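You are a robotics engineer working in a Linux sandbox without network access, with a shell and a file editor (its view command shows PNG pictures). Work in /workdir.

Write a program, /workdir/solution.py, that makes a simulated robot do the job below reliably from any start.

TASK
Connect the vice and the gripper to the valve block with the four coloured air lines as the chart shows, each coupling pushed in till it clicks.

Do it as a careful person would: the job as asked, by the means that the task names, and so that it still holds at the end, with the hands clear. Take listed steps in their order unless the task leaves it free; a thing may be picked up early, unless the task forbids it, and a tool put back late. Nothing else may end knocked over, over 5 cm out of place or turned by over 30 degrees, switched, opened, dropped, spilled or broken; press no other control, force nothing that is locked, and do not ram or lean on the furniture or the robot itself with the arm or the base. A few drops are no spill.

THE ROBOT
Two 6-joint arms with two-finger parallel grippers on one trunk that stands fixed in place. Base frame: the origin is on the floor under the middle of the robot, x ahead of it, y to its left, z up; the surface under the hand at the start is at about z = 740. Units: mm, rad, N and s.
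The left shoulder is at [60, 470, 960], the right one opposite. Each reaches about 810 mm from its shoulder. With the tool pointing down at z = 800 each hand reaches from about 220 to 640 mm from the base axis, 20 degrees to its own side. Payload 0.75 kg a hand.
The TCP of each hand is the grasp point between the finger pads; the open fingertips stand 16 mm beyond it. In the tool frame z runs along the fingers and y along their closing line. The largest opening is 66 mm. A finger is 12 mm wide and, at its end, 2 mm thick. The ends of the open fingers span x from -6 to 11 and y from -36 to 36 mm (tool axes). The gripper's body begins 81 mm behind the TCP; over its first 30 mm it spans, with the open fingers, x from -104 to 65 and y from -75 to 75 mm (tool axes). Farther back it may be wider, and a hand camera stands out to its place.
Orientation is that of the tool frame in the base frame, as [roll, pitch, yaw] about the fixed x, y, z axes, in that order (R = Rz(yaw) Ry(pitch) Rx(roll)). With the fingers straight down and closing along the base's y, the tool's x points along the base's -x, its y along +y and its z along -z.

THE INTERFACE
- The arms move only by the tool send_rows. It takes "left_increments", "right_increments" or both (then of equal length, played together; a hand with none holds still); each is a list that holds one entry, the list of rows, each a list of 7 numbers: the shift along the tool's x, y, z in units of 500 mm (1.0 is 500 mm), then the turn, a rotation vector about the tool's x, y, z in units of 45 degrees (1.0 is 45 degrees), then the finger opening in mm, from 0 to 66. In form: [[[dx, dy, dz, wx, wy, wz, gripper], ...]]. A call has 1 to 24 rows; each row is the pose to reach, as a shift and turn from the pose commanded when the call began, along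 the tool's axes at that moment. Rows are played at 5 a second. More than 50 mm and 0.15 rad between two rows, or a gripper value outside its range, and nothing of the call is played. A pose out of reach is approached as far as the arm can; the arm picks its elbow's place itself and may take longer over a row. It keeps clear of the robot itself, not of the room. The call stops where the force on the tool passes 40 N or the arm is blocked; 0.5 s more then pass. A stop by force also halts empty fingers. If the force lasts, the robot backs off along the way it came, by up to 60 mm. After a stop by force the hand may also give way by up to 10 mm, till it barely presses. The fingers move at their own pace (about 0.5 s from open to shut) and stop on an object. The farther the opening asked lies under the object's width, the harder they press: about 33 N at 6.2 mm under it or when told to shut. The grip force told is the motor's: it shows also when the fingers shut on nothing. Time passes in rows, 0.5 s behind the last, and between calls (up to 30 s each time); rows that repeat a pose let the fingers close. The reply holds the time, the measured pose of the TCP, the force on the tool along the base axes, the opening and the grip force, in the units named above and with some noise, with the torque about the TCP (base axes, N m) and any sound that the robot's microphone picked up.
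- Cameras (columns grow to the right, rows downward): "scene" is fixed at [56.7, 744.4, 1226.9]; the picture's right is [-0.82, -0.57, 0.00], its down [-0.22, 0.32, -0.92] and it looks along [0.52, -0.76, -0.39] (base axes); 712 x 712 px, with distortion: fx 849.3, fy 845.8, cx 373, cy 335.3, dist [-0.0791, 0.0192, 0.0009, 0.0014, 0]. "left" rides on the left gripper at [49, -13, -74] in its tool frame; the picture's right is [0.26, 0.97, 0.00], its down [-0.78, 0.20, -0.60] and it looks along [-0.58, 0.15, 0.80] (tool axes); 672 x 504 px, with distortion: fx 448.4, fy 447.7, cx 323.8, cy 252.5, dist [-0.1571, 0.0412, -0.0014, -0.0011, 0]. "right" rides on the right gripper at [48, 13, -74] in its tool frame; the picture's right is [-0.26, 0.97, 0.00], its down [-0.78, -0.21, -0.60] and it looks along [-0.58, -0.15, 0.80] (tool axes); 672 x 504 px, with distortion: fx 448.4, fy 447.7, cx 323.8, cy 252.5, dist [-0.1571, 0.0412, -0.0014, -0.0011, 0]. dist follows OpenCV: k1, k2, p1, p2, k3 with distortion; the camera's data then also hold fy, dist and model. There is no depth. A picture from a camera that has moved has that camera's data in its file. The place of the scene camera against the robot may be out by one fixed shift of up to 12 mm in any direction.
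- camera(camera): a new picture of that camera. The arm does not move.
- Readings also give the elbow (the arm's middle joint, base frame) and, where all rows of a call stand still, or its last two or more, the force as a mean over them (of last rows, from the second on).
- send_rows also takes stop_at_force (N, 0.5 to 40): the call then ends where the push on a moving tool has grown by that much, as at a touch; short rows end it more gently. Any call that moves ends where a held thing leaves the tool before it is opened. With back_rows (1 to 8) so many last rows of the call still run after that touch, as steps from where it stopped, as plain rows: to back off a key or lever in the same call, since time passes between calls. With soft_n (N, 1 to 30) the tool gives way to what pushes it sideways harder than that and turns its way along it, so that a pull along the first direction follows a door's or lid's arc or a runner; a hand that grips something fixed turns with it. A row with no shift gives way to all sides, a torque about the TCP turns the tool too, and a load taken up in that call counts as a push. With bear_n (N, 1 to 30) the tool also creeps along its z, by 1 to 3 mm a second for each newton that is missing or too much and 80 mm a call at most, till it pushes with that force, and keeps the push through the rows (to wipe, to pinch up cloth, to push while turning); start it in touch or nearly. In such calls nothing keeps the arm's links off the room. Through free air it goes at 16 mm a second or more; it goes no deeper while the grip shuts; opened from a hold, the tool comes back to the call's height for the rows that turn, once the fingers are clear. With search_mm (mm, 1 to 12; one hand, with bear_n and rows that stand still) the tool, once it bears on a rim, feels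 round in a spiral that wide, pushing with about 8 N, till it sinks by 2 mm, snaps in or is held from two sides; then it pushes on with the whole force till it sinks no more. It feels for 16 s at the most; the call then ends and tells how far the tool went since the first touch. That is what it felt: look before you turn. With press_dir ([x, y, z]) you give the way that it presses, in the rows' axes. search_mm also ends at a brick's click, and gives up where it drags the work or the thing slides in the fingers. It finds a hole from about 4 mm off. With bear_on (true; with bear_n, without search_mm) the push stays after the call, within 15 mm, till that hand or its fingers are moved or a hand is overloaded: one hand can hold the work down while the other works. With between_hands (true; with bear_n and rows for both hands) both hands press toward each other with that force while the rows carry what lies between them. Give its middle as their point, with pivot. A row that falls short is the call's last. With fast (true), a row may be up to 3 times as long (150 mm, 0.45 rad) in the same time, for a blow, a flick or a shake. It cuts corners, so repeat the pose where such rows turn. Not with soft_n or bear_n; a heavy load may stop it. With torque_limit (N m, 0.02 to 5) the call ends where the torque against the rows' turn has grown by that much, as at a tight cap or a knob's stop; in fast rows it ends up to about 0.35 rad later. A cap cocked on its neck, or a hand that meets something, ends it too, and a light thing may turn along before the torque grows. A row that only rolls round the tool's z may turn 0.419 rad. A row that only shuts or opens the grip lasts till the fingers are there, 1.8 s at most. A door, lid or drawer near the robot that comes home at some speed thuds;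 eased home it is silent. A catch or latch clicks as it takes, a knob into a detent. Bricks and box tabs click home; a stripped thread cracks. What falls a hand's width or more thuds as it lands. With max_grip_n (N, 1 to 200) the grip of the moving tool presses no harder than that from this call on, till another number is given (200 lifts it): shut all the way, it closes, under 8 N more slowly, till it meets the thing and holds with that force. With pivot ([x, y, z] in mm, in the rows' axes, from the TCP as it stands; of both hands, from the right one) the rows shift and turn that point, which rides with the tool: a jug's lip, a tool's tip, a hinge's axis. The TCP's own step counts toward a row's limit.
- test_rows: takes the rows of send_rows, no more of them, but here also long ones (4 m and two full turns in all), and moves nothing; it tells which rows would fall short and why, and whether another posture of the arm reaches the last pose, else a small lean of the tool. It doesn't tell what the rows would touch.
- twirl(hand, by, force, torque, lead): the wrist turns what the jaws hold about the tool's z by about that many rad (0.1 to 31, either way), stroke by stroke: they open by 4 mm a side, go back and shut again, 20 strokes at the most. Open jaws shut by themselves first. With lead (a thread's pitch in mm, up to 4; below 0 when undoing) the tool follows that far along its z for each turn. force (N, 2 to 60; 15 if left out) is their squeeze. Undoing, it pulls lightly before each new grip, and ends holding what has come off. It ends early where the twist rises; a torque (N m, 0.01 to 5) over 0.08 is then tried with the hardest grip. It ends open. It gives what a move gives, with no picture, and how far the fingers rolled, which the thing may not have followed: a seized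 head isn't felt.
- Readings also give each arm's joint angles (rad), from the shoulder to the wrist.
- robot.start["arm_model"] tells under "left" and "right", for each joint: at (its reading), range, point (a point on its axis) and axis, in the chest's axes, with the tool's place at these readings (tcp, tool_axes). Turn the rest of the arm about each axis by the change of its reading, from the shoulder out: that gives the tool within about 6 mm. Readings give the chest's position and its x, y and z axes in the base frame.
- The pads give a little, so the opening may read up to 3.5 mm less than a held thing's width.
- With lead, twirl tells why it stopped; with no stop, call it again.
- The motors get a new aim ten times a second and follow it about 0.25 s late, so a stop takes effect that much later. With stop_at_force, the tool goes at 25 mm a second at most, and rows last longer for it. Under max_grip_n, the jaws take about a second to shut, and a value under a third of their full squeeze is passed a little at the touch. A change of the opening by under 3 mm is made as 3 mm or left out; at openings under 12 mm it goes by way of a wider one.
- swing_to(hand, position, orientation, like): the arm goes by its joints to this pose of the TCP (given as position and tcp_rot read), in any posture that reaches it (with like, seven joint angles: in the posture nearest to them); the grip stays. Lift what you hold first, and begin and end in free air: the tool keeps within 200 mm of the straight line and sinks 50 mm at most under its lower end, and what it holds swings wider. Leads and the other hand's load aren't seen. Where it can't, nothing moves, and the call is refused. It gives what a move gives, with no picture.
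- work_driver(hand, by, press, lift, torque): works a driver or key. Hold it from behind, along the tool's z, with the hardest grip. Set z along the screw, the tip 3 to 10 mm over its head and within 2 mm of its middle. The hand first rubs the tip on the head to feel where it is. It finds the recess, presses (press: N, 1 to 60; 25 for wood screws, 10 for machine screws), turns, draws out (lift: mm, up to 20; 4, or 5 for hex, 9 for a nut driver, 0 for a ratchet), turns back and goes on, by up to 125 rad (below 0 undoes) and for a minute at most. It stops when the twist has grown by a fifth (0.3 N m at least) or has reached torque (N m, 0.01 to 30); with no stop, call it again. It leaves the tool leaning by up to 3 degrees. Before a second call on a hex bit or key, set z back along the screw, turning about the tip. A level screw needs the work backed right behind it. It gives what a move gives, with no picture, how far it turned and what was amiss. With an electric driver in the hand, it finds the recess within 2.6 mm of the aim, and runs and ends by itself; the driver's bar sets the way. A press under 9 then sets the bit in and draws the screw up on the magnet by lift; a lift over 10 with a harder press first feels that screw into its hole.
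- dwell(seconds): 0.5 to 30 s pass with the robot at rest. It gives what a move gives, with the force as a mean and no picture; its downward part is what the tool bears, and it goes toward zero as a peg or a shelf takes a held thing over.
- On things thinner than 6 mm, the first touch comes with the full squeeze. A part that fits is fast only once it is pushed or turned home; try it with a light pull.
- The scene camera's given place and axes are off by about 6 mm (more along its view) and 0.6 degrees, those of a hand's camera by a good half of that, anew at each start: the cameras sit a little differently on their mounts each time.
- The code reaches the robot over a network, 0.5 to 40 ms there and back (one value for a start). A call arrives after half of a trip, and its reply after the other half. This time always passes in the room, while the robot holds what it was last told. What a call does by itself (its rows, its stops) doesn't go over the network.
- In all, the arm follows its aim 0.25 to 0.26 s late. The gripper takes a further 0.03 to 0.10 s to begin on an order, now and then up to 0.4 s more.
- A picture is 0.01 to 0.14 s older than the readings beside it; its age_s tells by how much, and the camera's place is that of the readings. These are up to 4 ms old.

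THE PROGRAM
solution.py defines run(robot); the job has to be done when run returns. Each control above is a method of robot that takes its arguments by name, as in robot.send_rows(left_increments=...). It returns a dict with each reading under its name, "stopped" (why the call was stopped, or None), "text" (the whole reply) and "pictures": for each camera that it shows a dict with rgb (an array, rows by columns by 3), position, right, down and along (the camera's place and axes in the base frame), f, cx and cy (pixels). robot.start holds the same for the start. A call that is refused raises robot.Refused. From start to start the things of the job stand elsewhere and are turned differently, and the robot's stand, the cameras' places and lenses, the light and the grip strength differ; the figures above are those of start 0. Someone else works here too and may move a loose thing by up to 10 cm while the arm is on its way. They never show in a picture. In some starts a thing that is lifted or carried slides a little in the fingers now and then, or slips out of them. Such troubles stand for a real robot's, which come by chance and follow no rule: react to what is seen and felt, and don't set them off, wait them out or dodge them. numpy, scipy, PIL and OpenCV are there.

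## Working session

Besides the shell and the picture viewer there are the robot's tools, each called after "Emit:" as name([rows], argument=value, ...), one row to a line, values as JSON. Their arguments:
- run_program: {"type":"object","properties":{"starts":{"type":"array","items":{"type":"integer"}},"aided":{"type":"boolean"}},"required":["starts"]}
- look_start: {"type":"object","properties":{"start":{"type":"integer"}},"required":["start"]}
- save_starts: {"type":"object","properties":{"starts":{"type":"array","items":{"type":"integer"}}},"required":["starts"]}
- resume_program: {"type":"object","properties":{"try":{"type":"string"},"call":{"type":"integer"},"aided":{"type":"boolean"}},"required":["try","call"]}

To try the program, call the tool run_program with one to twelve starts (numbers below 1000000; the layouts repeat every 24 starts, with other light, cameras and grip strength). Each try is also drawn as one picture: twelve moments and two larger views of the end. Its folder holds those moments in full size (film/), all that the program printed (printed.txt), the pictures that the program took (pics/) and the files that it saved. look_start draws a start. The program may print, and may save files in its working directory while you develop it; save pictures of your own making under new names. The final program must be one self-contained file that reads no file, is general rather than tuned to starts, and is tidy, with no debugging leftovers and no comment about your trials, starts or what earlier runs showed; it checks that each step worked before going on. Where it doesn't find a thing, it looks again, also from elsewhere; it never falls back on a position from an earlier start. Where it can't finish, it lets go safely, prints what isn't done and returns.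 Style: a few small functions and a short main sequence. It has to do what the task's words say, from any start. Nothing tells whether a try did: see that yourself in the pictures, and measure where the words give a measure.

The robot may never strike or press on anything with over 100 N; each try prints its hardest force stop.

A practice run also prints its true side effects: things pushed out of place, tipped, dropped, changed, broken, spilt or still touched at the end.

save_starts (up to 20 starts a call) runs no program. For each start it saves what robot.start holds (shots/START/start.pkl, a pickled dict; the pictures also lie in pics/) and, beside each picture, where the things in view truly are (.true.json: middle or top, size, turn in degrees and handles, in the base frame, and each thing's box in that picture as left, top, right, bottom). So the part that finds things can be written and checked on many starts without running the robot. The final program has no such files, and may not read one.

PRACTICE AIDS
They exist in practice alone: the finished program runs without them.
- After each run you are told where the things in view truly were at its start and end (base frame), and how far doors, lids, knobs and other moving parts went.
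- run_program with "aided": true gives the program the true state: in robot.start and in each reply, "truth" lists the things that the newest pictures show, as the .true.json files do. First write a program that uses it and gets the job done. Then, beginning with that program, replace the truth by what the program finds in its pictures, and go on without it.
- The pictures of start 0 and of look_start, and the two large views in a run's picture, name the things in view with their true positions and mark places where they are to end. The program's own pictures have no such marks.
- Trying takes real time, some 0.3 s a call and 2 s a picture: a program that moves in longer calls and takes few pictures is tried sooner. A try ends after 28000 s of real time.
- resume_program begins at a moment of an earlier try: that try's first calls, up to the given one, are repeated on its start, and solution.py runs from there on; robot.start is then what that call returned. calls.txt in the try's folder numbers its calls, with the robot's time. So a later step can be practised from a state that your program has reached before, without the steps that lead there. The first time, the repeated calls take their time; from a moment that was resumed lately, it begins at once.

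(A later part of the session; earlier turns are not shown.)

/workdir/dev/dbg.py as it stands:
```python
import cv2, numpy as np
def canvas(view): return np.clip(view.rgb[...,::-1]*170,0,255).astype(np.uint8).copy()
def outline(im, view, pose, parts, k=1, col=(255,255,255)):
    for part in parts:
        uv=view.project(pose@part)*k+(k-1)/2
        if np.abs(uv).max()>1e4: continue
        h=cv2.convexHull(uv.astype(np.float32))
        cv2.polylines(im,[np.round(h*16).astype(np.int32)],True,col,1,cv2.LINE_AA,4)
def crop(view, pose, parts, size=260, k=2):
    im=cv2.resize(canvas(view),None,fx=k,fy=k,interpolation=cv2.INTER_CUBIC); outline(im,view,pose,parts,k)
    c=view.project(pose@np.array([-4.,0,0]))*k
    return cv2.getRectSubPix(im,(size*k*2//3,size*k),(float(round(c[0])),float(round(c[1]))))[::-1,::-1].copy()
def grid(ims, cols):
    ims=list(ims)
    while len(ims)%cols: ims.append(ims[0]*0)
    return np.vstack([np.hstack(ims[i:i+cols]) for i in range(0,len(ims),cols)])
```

```bash
cd /workdir; cat dev/p4_job.py dev/p9_dbg.py dev/tracer.py dev/mk.sh dev/ds.py
```

```text
# ---------------------------------------------------------------- room for the hand

# Boxes as (low corner, high corner): the blocks with what stands on them (row frame), the robot's own platform (base frame).
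BLOCKS = [((0, 150, -43), (120, 252, 32)), ((10, 155, 32), (110, 247, 57)), ((0, -81, -43), (60, 81, 27)),
          ((12, -62, 27), (70, 62, 57)), ((0, -245, -43), (60, -157, 27)), ((12, -235, 27), (45, -167, 87))]
PLATFORM = [((-300, -600, 770), (160, 600, 833))]
OPEN, WIDE, SHUT_ON_HEXAGON = 28.0, 66.0, 15.0
PAD = np.array([2.5, 0.0, 8.0])  # the place between the pads that takes a coupling's axis (tool frame)
LEAN, GRIP_AT = 18.0, -6.0
SEATED_DEPTH = TIP - HEX_FRONT


def hand_points(opening):
    """Points on the hand's outside (tool frame), the fingertips' corners first."""
    sections = [((-6, 11), 2, 16), ((-11, 15), 7, 0), ((-16, 20), 12, -15), ((-20, 24), 17, -32), ((-25, 28), 20, -48), ((-20, 22), 20, -65)]
    fingers = [(x, side * (opening / 2 + thick), z) for xs, thick, z in sections for x in xs for side in (-1, 1)]
    rail = [(x, y, -78) for x in (-20, 20) for y in (-75, -55, 55, 75)]
    cameras = [(x, y, z) for x, z in ((45, -80), (64, -74), (-70, -110), (-108, -100)) for y in (-24, 24)]
    return np.array(fingers + rail + cameras, float)


def gap_to(boxes, points):
    low, high = np.array(boxes, float).transpose(1, 0, 2)
    return np.maximum(low - points[:, None], points[:, None] - high).max(2).min()


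def grip_pose(coupling, along=GRIP_AT, turn=0, lean=LEAN, roll=0):
    """The tool around a lying coupling or its hose, with the fingertips just on the bench."""
    tool = coupling @ tool_pose((along, 0, 0), turn, lean, roll) @ Pose(-PAD)
    floor = min(coupling.pos[2] - LYING_Z, 1.5) + BENCH_Z
    too_low = floor - (tool @ hand_points(SHUT_ON_HEXAGON)[:4])[:, 2].min()
    return tool.shifted(tool.rot[:, 2] * max(too_low, 0) / tool.rot[2, 2])


def backed_off(tool, by):
    return tool @ Pose((0, 0, -by))


def at_port(port, held, depth, roll):
    """The tool's pose that holds the nipple so deep in the port."""
    return port @ Pose.of((depth - TIP, 0, 0), roll=roll) @ held.inverse()


class Job:
    """What is known of the work: where the ports are, which line goes where, and what is done."""

    def __init__(self, arms, row, wiring):
        self.arms, self.row, self.wiring = arms, row, wiring
        self.seated, self.failures, self.views = set(), [], []

    def free_ports(self, colour):
        return [port for port in self.wiring[colour] if port not in self.seated]

    def failures_near(self, pos, within):
        return sum(np.linalg.norm(pos - other) < within for other in self.failures)

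    def room(self, tool, opening):
        """How far the hand stays from the blocks, the seated couplings and the platform."""
        plugs = [((-45, PORT_Y[port] - 8, -8), (0, PORT_Y[port] + 8, 8)) for port in self.seated]
        points = tool @ hand_points(opening)
        return min(gap_to(BLOCKS + plugs, self.row.inverse() @ points), gap_to(PLATFORM, points) - 8)

    def roll_for(self, arm, port, held=None):
        """The least roll about the port's axis with which the arm can plug it, or None."""
        held = held or grip_pose(Pose((0, 0, LYING_Z))).inverse() @ Pose((0, 0, LYING_Z))
        for roll in -arm.sign * np.arange(0, 37, 6):
            tool = at_port(port_of(self.row, port), held, 7, roll)
            if arm.reaches(tool, 14) and self.room(tool, OPEN) > 2:
                return roll
        return None

    def ports_for(self, arm, colour):
        """The colour's free ports that the arm can plug, from its own side inward."""
        ports = [port for port in self.free_ports(colour) if self.roll_for(arm, port) is not None]
        return sorted(ports, key=lambda port: port * arm.sign)

    def grips(self, arm, coupling):
        """The arm's ways to take this end of a line, as (cost, tool pose, whether it can be plugged so)."""
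        found = []
        places = [(GRIP_AT + shift, 0, abs(shift) / 40) for shift in (0, -3, 6)]
        places += [(along, turn, 1.0 + abs(along) / 200) for along in (-3, 19, -27, -40, -52) for turn in (0, 180) if turn or along != -3]
        for (along, turn, cost), lean, roll in product(places, (LEAN, 10, 25), (0, -12, 12, -24, 24)):
            tool = grip_pose(coupling, along, turn, lean, roll)
            if arm.reaches(tool, 4) and arm.reaches(tool.shifted(UP * 100)) and self.room(tool, OPEN) > 6:
                extra = abs(lean - LEAN) / 50 + abs(roll) / 100 + 0.6 * self.failures_near(tool.pos, 7)
                found.append((cost + extra, tool, cost < 1))
        return found


# ---------------------------------------------------------------- finding and taking a coupling

# Places over the bench from which a hand looks for the couplings: back, aside, up, heading, lean (row frame, left arm's signs).
OVERVIEWS = [(220, 230, 260, -82, -10), (150, 130, 240, -30, -15), (260, 130, 240, -50, -20), (180, 330, 220, -60, -25)]
FINGER_PATH = np.array([(x, side * y, z) for x in (-6, -2, 3, 7, 11) for y in (13.5, 16.5) for z in (13, 8, 0, -12, -24) for side in (-1, 1)])


def loose_couplings(job, view, colour):
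    found = [(pose, score) for pose, score in lying_couplings(view, colour) if (job.row.inverse() @ pose.pos)[0] < -8]
    return [(pose, score) for pose, score in found if score > 0.62 and unit(view.camera.pos - pose.pos)[2] > 0.5]


def look_over_bench(job, station):
    """The loose couplings that the hands see from a station, as (colour, pose, likeness), the likeliest of each colour."""
    back, aside, up, heading, lean = station
    job.views, found = [], []
    for arm in job.arms:
        arm.opening = WIDE
        pose = tool_pose(job.row @ (-back, aside * arm.sign, up), job.row.heading + heading * arm.sign, lean)
        if arm.reaches(pose):
            rise_to(arm, pose)
            view = arm.look()
            job.views.append(with_bare(view, 6))
            found += [(colour, *seen) for colour in COLOURS if job.free_ports(colour) for seen in loose_couplings(job, view, colour)]
            trace("pic", "over", view, [f[1] for f in found], [], [(c, p.pos.round().tolist(), round(p.heading), round(float(s), 2)) for c, p, s in found])  #DBG
            if aside < 200:
                park(arm)
    best = []
    for colour, pose, score in sorted(found, key=lambda seen: 0.1 * job.failures_near(seen[1].pos, 20) - seen[2]):
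        same = [other for c, other, _ in best if c == colour]
        if len(same) < len(job.free_ports(colour)) and all(np.linalg.norm(pose.pos - other.pos) > 17 for other in same):
            best.append((colour, pose, score))
    return best


def choose_work(job):
    """The next (arm, colour, coupling) to work on, or None if no loose coupling can be found and reached."""
    def urgency(seen):
        colour, pose, score = seen
        return job.failures_near(pose.pos, 40) // 2 + (score < 0.75), len(job.free_ports(colour)), -pose.pos[0]

    def effort(arm):
        least = min([cost for cost, _, _ in job.grips(arm, coupling)], default=np.inf)
        return least + 0.9 * (not job.ports_for(arm, colour)) + arm.stretch(grip_pose(coupling)) / 1000

    for station in OVERVIEWS:
        for colour, coupling, _ in sorted(look_over_bench(job, station), key=urgency):
            efforts = [effort(arm) for arm in job.arms]
            if min(efforts) < np.inf:
                return job.arms[int(np.argmin(efforts))], colour, coupling
    return None


def see_lying(job, arm, colour, near, within):
    """A new picture and the exact pose of the lying coupling that it shows near a place (None if there is none)."""
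    view = arm.look()
    found = [pose for pose, _ in loose_couplings(job, view, colour) if np.linalg.norm(pose.pos - near) < within]
    fits = [fit_coupling(view, colour, pose, (3, 3, 4, 10, 6, 4)) for pose in found]
    trace("pic", "lying", view, [f[0] for f in fits], [], *[x for f in fits for x in f])  #DBG
    fits = [(share - np.linalg.norm(pose.pos - near) / 100, pose) for pose, share in fits if share > 0.5]
    if not fits:
        return view, None
    pose = max(fits, key=lambda fit: fit[0])[1]
    pitch = -np.degrees(np.arcsin(pose.axis[2]))
    return view, Pose.of(pose.pos, pose.heading, pitch if abs(pitch) > 5 else 0)


def hover_over(job, arm, coupling):
    """Brings the hand's camera close over a coupling."""
    heading = min(job.grips(arm, coupling), key=lambda grip: grip[0])[1].heading + 180
    for up, (back, lean) in product((90, 120, 150), ((45, 8), (20, -5), (0, -15), (60, 20))):
        tool = tool_pose(Pose.of(coupling.pos, heading) @ (-back, 0, up), heading, lean)
        if arm.reaches(tool) and job.room(tool, WIDE) > 10:
            return arm.move(tool.shifted(UP * 30), tool)
    return False


def pick(job, arm, colour, guess):
    """Takes hold of a line's end and lifts it. Returns the coupling's pose in the tool frame and whether that is fit to plug."""
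    view, coupling = see_lying(job, arm, colour, guess.pos, 45) if hover_over(job, arm, guess) else (None, None)
    grips = job.grips(arm, coupling) if coupling else []
    if not grips:
        job.failures.append(guess.pos)
        return None, False
    views = job.views + [with_bare(view, 1)]
    costs = [cost + 8 * crowding(views, tool @ FINGER_PATH).mean() for cost, tool, _ in grips]
    _, tool, fit_to_plug = grips[int(np.argmin(costs))]
    held = tool.inverse() @ coupling
    trace("grip", min(costs), grips[int(np.argmin(costs))][0], fit_to_plug, held, 'best plug', min([c for c, g in zip(costs, grips) if g[2]], default=9))  #DBG
    job.failures.append(tool.pos)
    arm.opening = OPEN
    arm.move(backed_off(tool, 45).shifted(UP * 40), backed_off(tool, 45), backed_off(tool, 22), pace=15)
    if fit_to_plug:
        _, coupling = see_lying(job, arm, colour, coupling.pos, 12)
        if not coupling:
            return None, False
        tool = (coupling @ held.inverse()).shifted(UP * 0)
    if not (arm.move(backed_off(tool, 9), pace=8) and arm.move(backed_off(tool, 1), pace=5)):
        return None, False
    held = arm.pose.inverse() @ coupling
    arm.grip(0)
    trace("gripped", arm.width, arm.grasp, held)  #DBG
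    if not 2 < arm.width < 19:
        return None, False
    fit_to_plug &= 12 < arm.width < 17
    arm.move(backed_off(arm.pose, 25), backed_off(arm.pose, 25).shifted(UP * 65), pace=15)
    return (held, fit_to_plug) if arm.width > 2 else (None, False)


def let_go(arm):
    """Opens the fingers a little and draws them back."""
    arm.grip(OPEN)
    arm.move(backed_off(arm.pose, 45), pace=15)


def put_down(job, arm, colour, held):
    """Lays the held end on a bare spot, from where an arm can take it to its port. Tells whether there was one."""
    here = arm.pose @ held
    takers = [other for other in job.arms if job.ports_for(other, colour)]
    plugged = [port_of(job.row, port).pos for port in job.wiring[colour] if port in job.seated]
    patch = np.array(list(product(range(-40, 41, 8), range(-28, 29, 7), (-4, 8))), float)
    options = []
    for back, y, heading in product(range(80, 241, 20), range(-240, 241, 20), (0, -30, 30, -60, 60, -90, 90, -135, 135)):
        spot = Pose.of((job.row.pos[0] - back, y, LYING_Z + 1), heading)
        cost = abs(heading) / 150 + np.linalg.norm(spot.pos - here.pos) / 400 + abs(back - 120) / 300
        options.append((cost + 2 * any(np.linalg.norm(spot.pos - port) > 330 for port in plugged), spot))
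    best = (np.inf, None)
    for cost, spot in sorted(options, key=lambda option: option[0]):
        if cost >= best[0]:
            break
        tool = spot @ held.inverse()
        if arm.reaches(tool.shifted(UP * 60), 5) and job.room(tool, OPEN) > 8:
            cost += 3 * (not any(other.reaches(grip_pose(spot), 25) for other in takers))
            cost += 10 * crowding(job.views, spot @ patch).mean() + 0.5 * job.failures_near(spot.pos, 40)
            best = min(best, (cost, tool), key=lambda option: option[0])
    trace("put", best[0], best[1] @ held)  #DBG
    tool = best[1] or arm.pose
    tool = tool.shifted(UP * (BENCH_Z + 2 - (tool @ hand_points(SHUT_ON_HEXAGON)[:4])[:, 2].min()))
    if arm.move(tool.shifted(UP * 70), pace=20):
        arm.move(tool.shifted(UP * 15), tool, pace=12)
    let_go(arm)


# ---------------------------------------------------------------- plugging

def see_held(arm, view, colour, held):
    """The held coupling's pose in the tool frame as the picture shows it, or None."""
    spread, shifts = (3, 2, 3, 15, 6, 2), (np.arange(-12, 12.1, 1.5), (-2, 0, 2), np.arange(-6, 6.1, 1.5))
    pose, share = fit_coupling(view, colour, arm.pose @ held, spread)
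    if share < 0.85:
        guess, _ = best_nearby(view, colour, arm.pose @ held, *shifts, pitches=range(-24, 25, 6))
        pose, share = max((pose, share), fit_coupling(view, colour, guess, spread), key=lambda fit: fit[1])
    seen = arm.pose.inverse() @ pose
    trace("pic", "held", view, [pose], [], seen, share)  #DBG
    across = unit(np.cross(np.cross(seen.axis, (0, 1, 0)), seen.axis))
    return Pose(seen.pos, np.c_[seen.axis, across, np.cross(seen.axis, across)]) if share > 0.55 else None


def see_port(view, port, coupling):
    """The port's pose, corrected by its ring as seen past the held coupling."""
    hidden = [hull_of(view, coupling, part) for part in (NIPPLE, HEXAGON)]
    seen, share = fit_outline(view, port, lambda trial: ring_outline(view, trial, [0], hidden), (3, 3, 3, 0.1, 0.1, 0.1), (12, 6, 3, 2))
    trace("pic", "ring", view, [coupling], [seen], seen.pos - port.pos, share)  #DBG
    return seen if share > 0.45 else port


def tip_in(port, arm, held):
    """Where the nipple's tip is in the port's frame."""
    return port.inverse() @ (arm.pose @ held @ (TIP, 0, 0))


def press_home(arm, port, held, forces):
    """Pushes along the port's axis, harder step by step, until it clicks, misses the hole or slips. Then eases off."""
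    rest = np.clip(arm.lead, -PLAY, PLAY)
    for force in forces:
        pushed = arm.push(arm.pose @ held.pos, port.axis, force, rest)
        depth = tip_in(port, arm, held)[0]
        trace("tip", force, tip_in(port, arm, held))  #DBG
        if arm.clicked or not pushed or depth > SEATED_DEPTH + 4 or (force > 8 and depth < 3.2):
            break
    arm.push(arm.pose @ held.pos, port.axis, 0, np.zeros(6))


def insert(job, arm, colour, index, held):
    """Steers the held coupling into a port and pushes. Returns the port's pose and the hold, which is None once it is lost."""
    port = port_of(job.row, index)
    for attempt in range(4):
        roll = job.roll_for(arm, index, held)
        if roll is None:
            break
        start = at_port(port, held, -55, roll)
        arm.move(*[start.shifted(UP * 55)] * (attempt == 0), start, at_port(port, held, -32, roll), pace=20)
        view = arm.look()
        held, before = see_held(arm, view, colour, held) if arm.width > 10 else None, held
        if held is None or job.roll_for(arm, index, held) is None:
            return port, held or before, False
        port = see_port(view, port, arm.pose @ held)
        for depth in (-20, -11, -5, 0, 3):
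            aside = port.rot @ (tip_in(port, arm, held) * (0, 0.3, 0.3)) * (depth > -10)
            arm.move(at_port(port, held, depth, roll).shifted(aside), pace=5)
            trace("tip", tip_in(port, arm, held))  #DBG
            if depth == -11:
                port = see_port(arm.look(), port, arm.pose @ held)
        press_home(arm, port, held, (5, 10, 15, 19, 23, 27))
        if arm.clicked or tip_in(port, arm, held)[0] > 5:
            return port, held, True
        arm.move(arm.pose.shifted(-10 * port.axis), pace=5)
    return port, held, False


def see_plugged(arm, colour, port):
    """How deep the coupling of this colour sits in the port, or None if there is none."""
    view = arm.look()
    guess, _ = best_nearby(view, colour, port @ Pose((8 - TIP, 0, 0)), np.arange(-6, 7), (-2, 0, 2), (-2, 0, 2))
    pose, share = fit_coupling(view, colour, guess, (2, 2, 2, 15, 2, 2))
    tip = port.inverse() @ (pose @ (TIP, 0, 0))
    trace("pic", "plugged", view, [pose], [port], tip, share)  #DBG
    return tip[0] if share > 0.4 and np.linalg.norm(tip[1:]) < 6 else None


def plug(job, arm, colour, held):
    """Takes the held coupling to a free port of its colour and pushes it in until it clicks."""
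    index = job.ports_for(arm, colour)[0]
    arm.clicked = False
    port, held, entered = insert(job, arm, colour, index, held)
    if not entered:
        return put_down(job, arm, colour, held) if arm.width > 2 else None
    for _ in range(3):
        around = arm.pose
        let_go(arm)
        depth = see_plugged(arm, colour, port)
        if arm.clicked or depth is None:
            break
        # It slid in the fingers before it clicked: take it behind the hexagon, whose back the fingers cannot slide past.
        held = (port @ Pose((depth - TIP - 29, 0, 0), port.rot.T @ around.rot) @ Pose(-PAD)).inverse() @ port @ Pose((depth - TIP, 0, 0))
        behind = at_port(port, held, depth, 0)
        arm.move(backed_off(behind, 40).shifted(-8 * port.axis), behind.shifted(-8 * port.axis), pace=10)
        arm.move(behind, pace=4)
        arm.grip(0)
        trace("regrip", arm.width, tip_in(port, arm, held))  #DBG
        press_home(arm, port, held, (8, 15, 21, 26, 31))
    trace("PLUG", colour, PORTS[index], arm.clicked, depth)  #DBG
    if arm.clicked:
        job.seated.add(index)
        job.failures = []


# ---------------------------------------------------------------- the job

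def connect_lines(job):
    for _ in range(32):
        work = choose_work(job) if len(job.seated) < len(PORTS) else None
        if not work:
            return
        arm, colour, coupling = work
        trace("WORK", arm.side, colour, coupling, job.ports_for(arm, colour))  #DBG
        park(next(other for other in job.arms if other is not arm))
        held, fit_to_plug = pick(job, arm, colour, coupling)
        if fit_to_plug and job.ports_for(arm, colour):
            plug(job, arm, colour, held)
        elif held:
            put_down(job, arm, colour, held)
        else:
            let_go(arm)


def run(robot):
    arms = [Arm(robot, "left"), Arm(robot, "right")]
    row = survey(arms)
    wiring = row and read_wiring(arms, row)
    if not wiring:
        print("Nothing is connected: the ports or the chart could not be made out.")
        return
    job = Job(arms, row, wiring)
    connect_lines(job)
    for arm in arms:
        park(arm)
    missing = [name for index, name in enumerate(PORTS) if index not in job.seated]
    print("Not connected: " + ", ".join(missing) if missing else "All eight couplings clicked home.")


def trace(kind, *args):
    import sys
    sys.path.insert(0, '/workdir/dev')
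    import tracer
    tracer.trace(globals(), kind, *args)
import numpy as np, cv2, os, pickle
import dbg
from scipy.spatial.transform import Rotation
np.set_printoptions(suppress=True, linewidth=200, precision=1)
N = [0]
def log(*a):
    with open('log.txt', 'a') as f: print(*a, file=f)
def fmt(p):
    return f"{p.pos.round(1)} hpr{np.round(Rotation.from_matrix(p.rot).as_euler('ZYX', degrees=True), 1)}"
def trace(G, kind, *a):
    if kind == 'move':
        arm, target = a; tw = target.twist_to(arm.pose)
        t = arm.t
        extra = [l for l in arm.text.split('\n') if not l.startswith(('left', 'right', 'chest', 't:', 'stops so far'))]
        log(f"    mv {arm.side[0]} t={t} {target.pos.round(0)} {arm.angles_of(target)[0].round(0)} err {tw[:3].round(1)} {np.degrees(np.linalg.norm(tw[3:])):.1f} F{arm.force} w{arm.width}", *extra)
    elif kind == 'pic':
        name, view, couplings, rings = a[:4]
        im = dbg.canvas(view)
        for p in couplings: dbg.outline(im, view, p, [G['NIPPLE'], G['HEXAGON'], G['FERRULE']])
        for p in rings: dbg.outline(im, view, p, [G['lathe']([(0, G['RING_RADIUS'])], 32)], col=(255, 0, 255))
        N[0] += 1; im = im[::-1, ::-1].copy()
        cv2.putText(im, f'{N[0]} {name}', (35, 45), 0, 0.8, (0, 255, 255), 2)
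        os.makedirs('dbg', exist_ok=True); cv2.imwrite(f'dbg/{N[0]:03d}.jpg', im)
        log(f'  pic {N[0]} {name}', *[fmt(x) if hasattr(x, 'rot') else np.round(x, 2) if isinstance(x, (float, np.floating, np.ndarray)) else x for x in a[4:]])
    else:
        log(kind, *[fmt(x) if hasattr(x, 'rot') else np.round(x, 2) if isinstance(x, (float, np.floating, np.ndarray)) else x for x in a])
#!/bin/bash
cd /workdir && cat dev/p1_vision.py dev/p2_arm.py dev/p3_survey.py dev/p4_job.py dev/p9_dbg.py > solution.py && python3 -m py_compile solution.py && wc -l solution.py
import cv2,sys,glob,numpy as np
sys.path.insert(0,'/workdir/dev'); import dbg
run,cols,scale=sys.argv[1],int(sys.argv[2]),float(sys.argv[3])
ns=[]
for a in sys.argv[4:]:
    if '-' in a: x,y=a.split('-'); ns+=range(int(x),int(y)+1)
    else: ns.append(int(a))
ims=[cv2.imread(f'/workdir/runs/{run}/dbg/{n:03d}.jpg') for n in ns]
ims=[cv2.resize(i,(int(732*scale),int(544*scale)),interpolation=cv2.INTER_AREA) for i in ims if i is not None]
cv2.imwrite('/workdir/v/a.png',dbg.grid(ims,cols))
```

```bash
cd /workdir/runs/014_start0; grep -E "WORK|PLUG|grip|put|regrip|^tip" log.txt | cut -c1-220 | head -170
```

```text
WORK right red [489.1 -79.8 747.5] hpr[70.  0.  0.] [7, 3]
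grip 1.2 1.2 False [-35.5   0.   23.2] hpr[-180.  -18. -180.] best plug 2.2
gripped 4.4 33.0 [-35.2   1.9  26.7] hpr[179.1 -18.1 179.9]
put 0.29 [423.8 -20.  748.5] hpr[0. 0. 0.]
WORK left blue [460.4  87.3 747.5] hpr[-100.    0.    0.] [1, 5]
grip 0.0 0.0 True [-3.2  0.  12.7] hpr[180. -18. 180.] best plug 0.0
gripped 15.4 33.3 [-3.7 -1.6 15.7] hpr[-179.8  -18.   180. ]
tip [-19.7  -1.2  -0.1]
tip [-11.4   0.4  -0.2]
tip [-5.   0.8  0.6]
tip [-0.3  0.   0. ]
tip [ 1.9 -0.1 -0.3]
tip 5 [3.6 0.1 0. ]
tip 10 [4.7 0.  0.1]
tip 15 [7.  0.3 1.1]
tip 19 [7.9 0.4 1.1]
tip 23 [8.5 0.2 1.3]
tip 27 [10.3  0.2  1.9]
regrip 7.1 [7.3 0.6 0.2]
tip 8 [ 7.5  0.5 -0. ]
tip 15 [ 8.   0.9 -0. ]
tip 21 [8.8 0.7 0.2]
tip 26 [9.3 0.7 0.3]
tip 31 [13.   0.8  2.4]
PLUG blue vice CLOSE True 13.22
WORK left blue [405.3 102.4 747.5] hpr[-100.    0.    0.] [5]
grip 0.0 0.0 True [-3.2  0.  12.7] hpr[180. -18. 180.] best plug 0.0
gripped 15.4 33.1 [-2.  -0.2 15.5] hpr[-180.   -17.9  179.9]
WORK left blue [414.1 112.6 747.5] hpr[-92.   0.   0.] [5]
grip 0.0 0.0 True [-3.2 -0.  12.7] hpr[-180.  -18. -180.] best plug 0.0
gripped 15.4 32.8 [-3.3 -0.5 15.9] hpr[-179.9  -18.2  179.8]
tip [-21.1  -1.   -0.8]
tip [-9.7 -0.1 -0.4]
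tip [-5.6 -0.1  0.3]
tip [-0.6 -0.1 -1. ]
tip [ 1.2 -1.3 -0.6]
tip 5 [ 3.3 -0.7 -0.4]
tip 10 [ 5.  -0.1  0.3]
tip 15 [7.9 0.8 1.2]
tip 19 [8.3 1.  1.4]
regrip 6.7 [ 6.1 -1.3 -1. ]
tip 8 [ 6.3 -2.1 -0.6]
tip 15 [ 7.2 -2.1 -0.5]
tip 21 [ 7.2 -2.9 -0.7]
regrip 7.4 [ 7.6 -2.5 -0.1]
tip 8 [ 7.8 -2.7 -0.3]
tip 15 [ 8.  -2.6 -0.1]
tip 21 [ 8.6 -1.8 -1.1]
regrip 7.4 [ 7.6 -2.   0.1]
tip 8 [ 7.7 -2.3  0.1]
tip 15 [ 7.8 -2.4  0.3]
tip 21 [ 8.  -1.9  0.2]
PLUG blue valve D False 8.64
WORK right red [457.  -43.7 747.5] hpr[20.  0.  0.] [7, 3]
WORK right red [456.2 -43.2 747.5] hpr[20.  0.  0.] [7, 3]
WORK right red [426.8  -2.9 747.5] hpr[10.  0.  0.] [7, 3]
grip 0.0 0.0 True [-3.2  0.  12.7] hpr[180. -18. 180.] best plug 0.0
gripped 15.4 33.3 [-2.4 -0.3 15.1] hpr[179.7 -18.2 179.9]
put 0.2 [ 443.8 -180.   748.5] hpr[0. 0. 0.]
WORK right red [ 426.3 -120.7  747.5] hpr[-40.   0.   0.] [7, 3]
grip 0.0 0.0 True [-3.2  0.  12.5] hpr[180. -18. 180.] best plug 0.0
WORK right red [ 427.  -120.   747.5] hpr[-40.   0.   0.] [7, 3]
grip 0.31 0.31 True [2.5 0.  8. ] hpr[180. -10. 180.] best plug 0.31
gripped 13.3 32.7 [ 3.  -0.4  9.2] hpr[179.7 -10.3 179.9]
tip [-19.2   0.6   1.1]
tip [-11.1   0.5  -0.4]
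tip [-4.8  0.5  0.2]
tip [-0.9  0.7 -0.2]
tip [ 2.4 -0.4 -0.7]
tip 5 [ 2.9 -0.4 -0.7]
tip 10 [ 4.5 -0.8 -1. ]
tip 15 [ 6.7 -1.1 -0.7]
tip 19 [ 6.9 -1.1 -0.8]
tip 23 [ 6.9 -1.2 -0.8]
tip 27 [ 6.9 -1.4 -0.8]
regrip 4.4 [ 3.6  0.2 -1.6]
tip 8 [ 4.6 -0.2 -1.5]
tip 15 [ 5.1 -0.3 -1.2]
tip 21 [ 7.3 -0.7  0.9]
tip 26 [11.7 -2.4  3.1]
PLUG red gripper CLOSE True 13.99
WORK right red [450.6 -75.3 747.5] hpr[32.  0.  0.] [3]
grip 0.0 0.0 True [-3.2  0.  12.7] hpr[-180.  -18. -180.] best plug 0.0
gripped 15.4 32.9 [-3.5 -0.2 13.5] hpr[180.  -18.1 180. ]
tip [-19.7   0.9   0. ]
tip [-11.1  -0.2  -0.2]
tip [-6.  -0.6 -0.6]
tip [ 0.8 -0.5 -0.3]
tip [ 2.4 -0.4 -0.6]
tip 5 [ 3.7 -0.6 -0.5]
tip 10 [ 4.4 -0.8 -0.7]
tip 15 [ 7.5 -1.5 -0. ]
tip 19 [ 8.8 -1.6  0.1]
tip 23 [ 8.6 -1.   0.7]
regrip 8.1 [ 7.9  0.2 -0.2]
tip 8 [ 8.3  0.1 -0.5]
tip 15 [ 9.6  0.3 -0.3]
tip 21 [10.1  0.7 -0.3]
regrip 8.5 [10.1  1.6 -1.1]
tip 8 [10.4  1.7 -1.6]
tip 15 [10.6  1.4 -1.8]
tip 21 [11.   1.6 -1.4]
regrip 8.3 [9.6 0.8 0.2]
tip 8 [ 9.7  0.5 -0. ]
tip 15 [10.1  0.4 -0.5]
tip 21 [10.4  0.7 -0.1]
PLUG red valve B False 11.68
WORK right blue [ 395.2 -203.1  747.5] hpr[-70.   0.   0.] [5]
grip 1.1 1.1 False [20.6  0.   4.1] hpr[-180.  -18. -180.] best plug 1.37
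gripped 6.4 33.1 [20.6 -0.4  5.2] hpr[180.  -17.9 179.9]
put 0.31 [ 423.8 -120.   748.5] hpr[0. 0. 0.]
WORK right blue [ 423.3 -113.8  747.5] hpr[-40.   0.   0.] [5]
grip 0.0 0.0 True [-3.2 -0.  10.9] hpr[180. -18. 180.] best plug 0.0
gripped 13.3 33.0 [-2.4 -0.7 12.4] hpr[179.9 -18.  179.8]
tip [-21.4   1.1   0.1]
tip [-10.4   1.   -0. ]
tip [-5.4  0.1 -0.3]
tip [-0.1 -0.6 -0.7]
tip [ 1.4  0.3 -0.1]
tip 5 [ 3.8 -0.  -0.2]
tip 10 [ 7.  -0.4 -0.1]
tip 15 [ 8.5 -0.5 -0.5]
tip 19 [ 9.  -0.6 -0.6]
tip 23 [13.2 -1.   0. ]
PLUG blue valve D True 12.98
WORK left green [365.  169.3 747.5] hpr[-110.    0.    0.] [2]
grip 0.0 0.0 True [-3.2 -0.  12.7] hpr[180. -18. 180.] best plug 0.0
gripped 15.4 32.7 [-3.7 -0.8 16.3] hpr[-179.9  -17.9  180. ]
WORK left green [368.1 170.6 747.5] hpr[-110.    0.    0.] [2]
grip 0.12 0.12 True [-3.2 -0.  14.7] hpr[ 180.  -18. -168.] best plug 0.12
gripped 13.3 33.3 [-3.  -1.2 20.1] hpr[-179.5  -17.9 -168.2]
tip [-21.1  -1.1  -0.8]
tip [-11.5  -1.4  -0.5]
tip [-5.3 -0.3  0. ]
tip [ 0.7 -0.2  0.4]
tip [ 2.2 -0.7 -0.6]
tip 5 [ 3.9 -0.2 -0.5]
tip 10 [ 7.7 -0.3 -0.3]
tip 15 [ 8.9 -0.3 -0.4]
tip 19 [10.  -0.4 -0.6]
tip 23 [14.2 -0.   0.1]
PLUG green valve A True 12.94
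WORK right yellow [361.9 -39.7 747.5] hpr[98.  0.  0.] [4]
WORK right yellow [ 394.2 -211.8  747.5] hpr[110.   0.   0.] [4]
WORK right yellow [305.4 -63.1 747.5] hpr[100.   0.   0.] [4]
grip 0.0 0.0 True [-3.2 -0.  12.7] hpr[180. -18. 180.] best plug 0.0
gripped 15.4 33.3 [-3.9 -0.3 14.6] hpr[-179.9  -17.8  179.9]
tip [-19.4   0.9   0.7]
tip [-11.2   0.8  -0. ]
tip [-5.2  0.3  0.9]
tip [-0.3 -1.1  0.2]
tip [ 2.7  0.2 -0.9]
tip 5 [ 4.4 -0.2 -0.9]
tip 10 [ 7.8 -0.5 -1.2]
tip 15 [ 9.9 -0.5 -1.2]
tip 19 [10.3 -0.6 -1.3]
tip 23 [10.4 -0.3 -0.9]
regrip 8.5 [10.1  1.3 -0.9]
tip 8 [10.2  0.9 -1. ]
tip 15 [10.5  0.8 -1.3]
tip 21 [10.9  0.6 -1.6]
tip 26 [10.4  1.2 -1. ]
regrip 7.1 [ 6.6 -0.1 -1.9]
tip 8 [ 6.8 -0.2 -2.3]
tip 15 [ 6.9 -0.6 -2.4]
tip 21 [ 7.9 -0.2 -3. ]
tip 26 [ 8.1 -0.1 -1.9]
regrip 9.4 [12.4  0.4  1. ]
tip 8 [12.7  0.2  0.7]
tip 15 [13.2 -0.   0.2]
```

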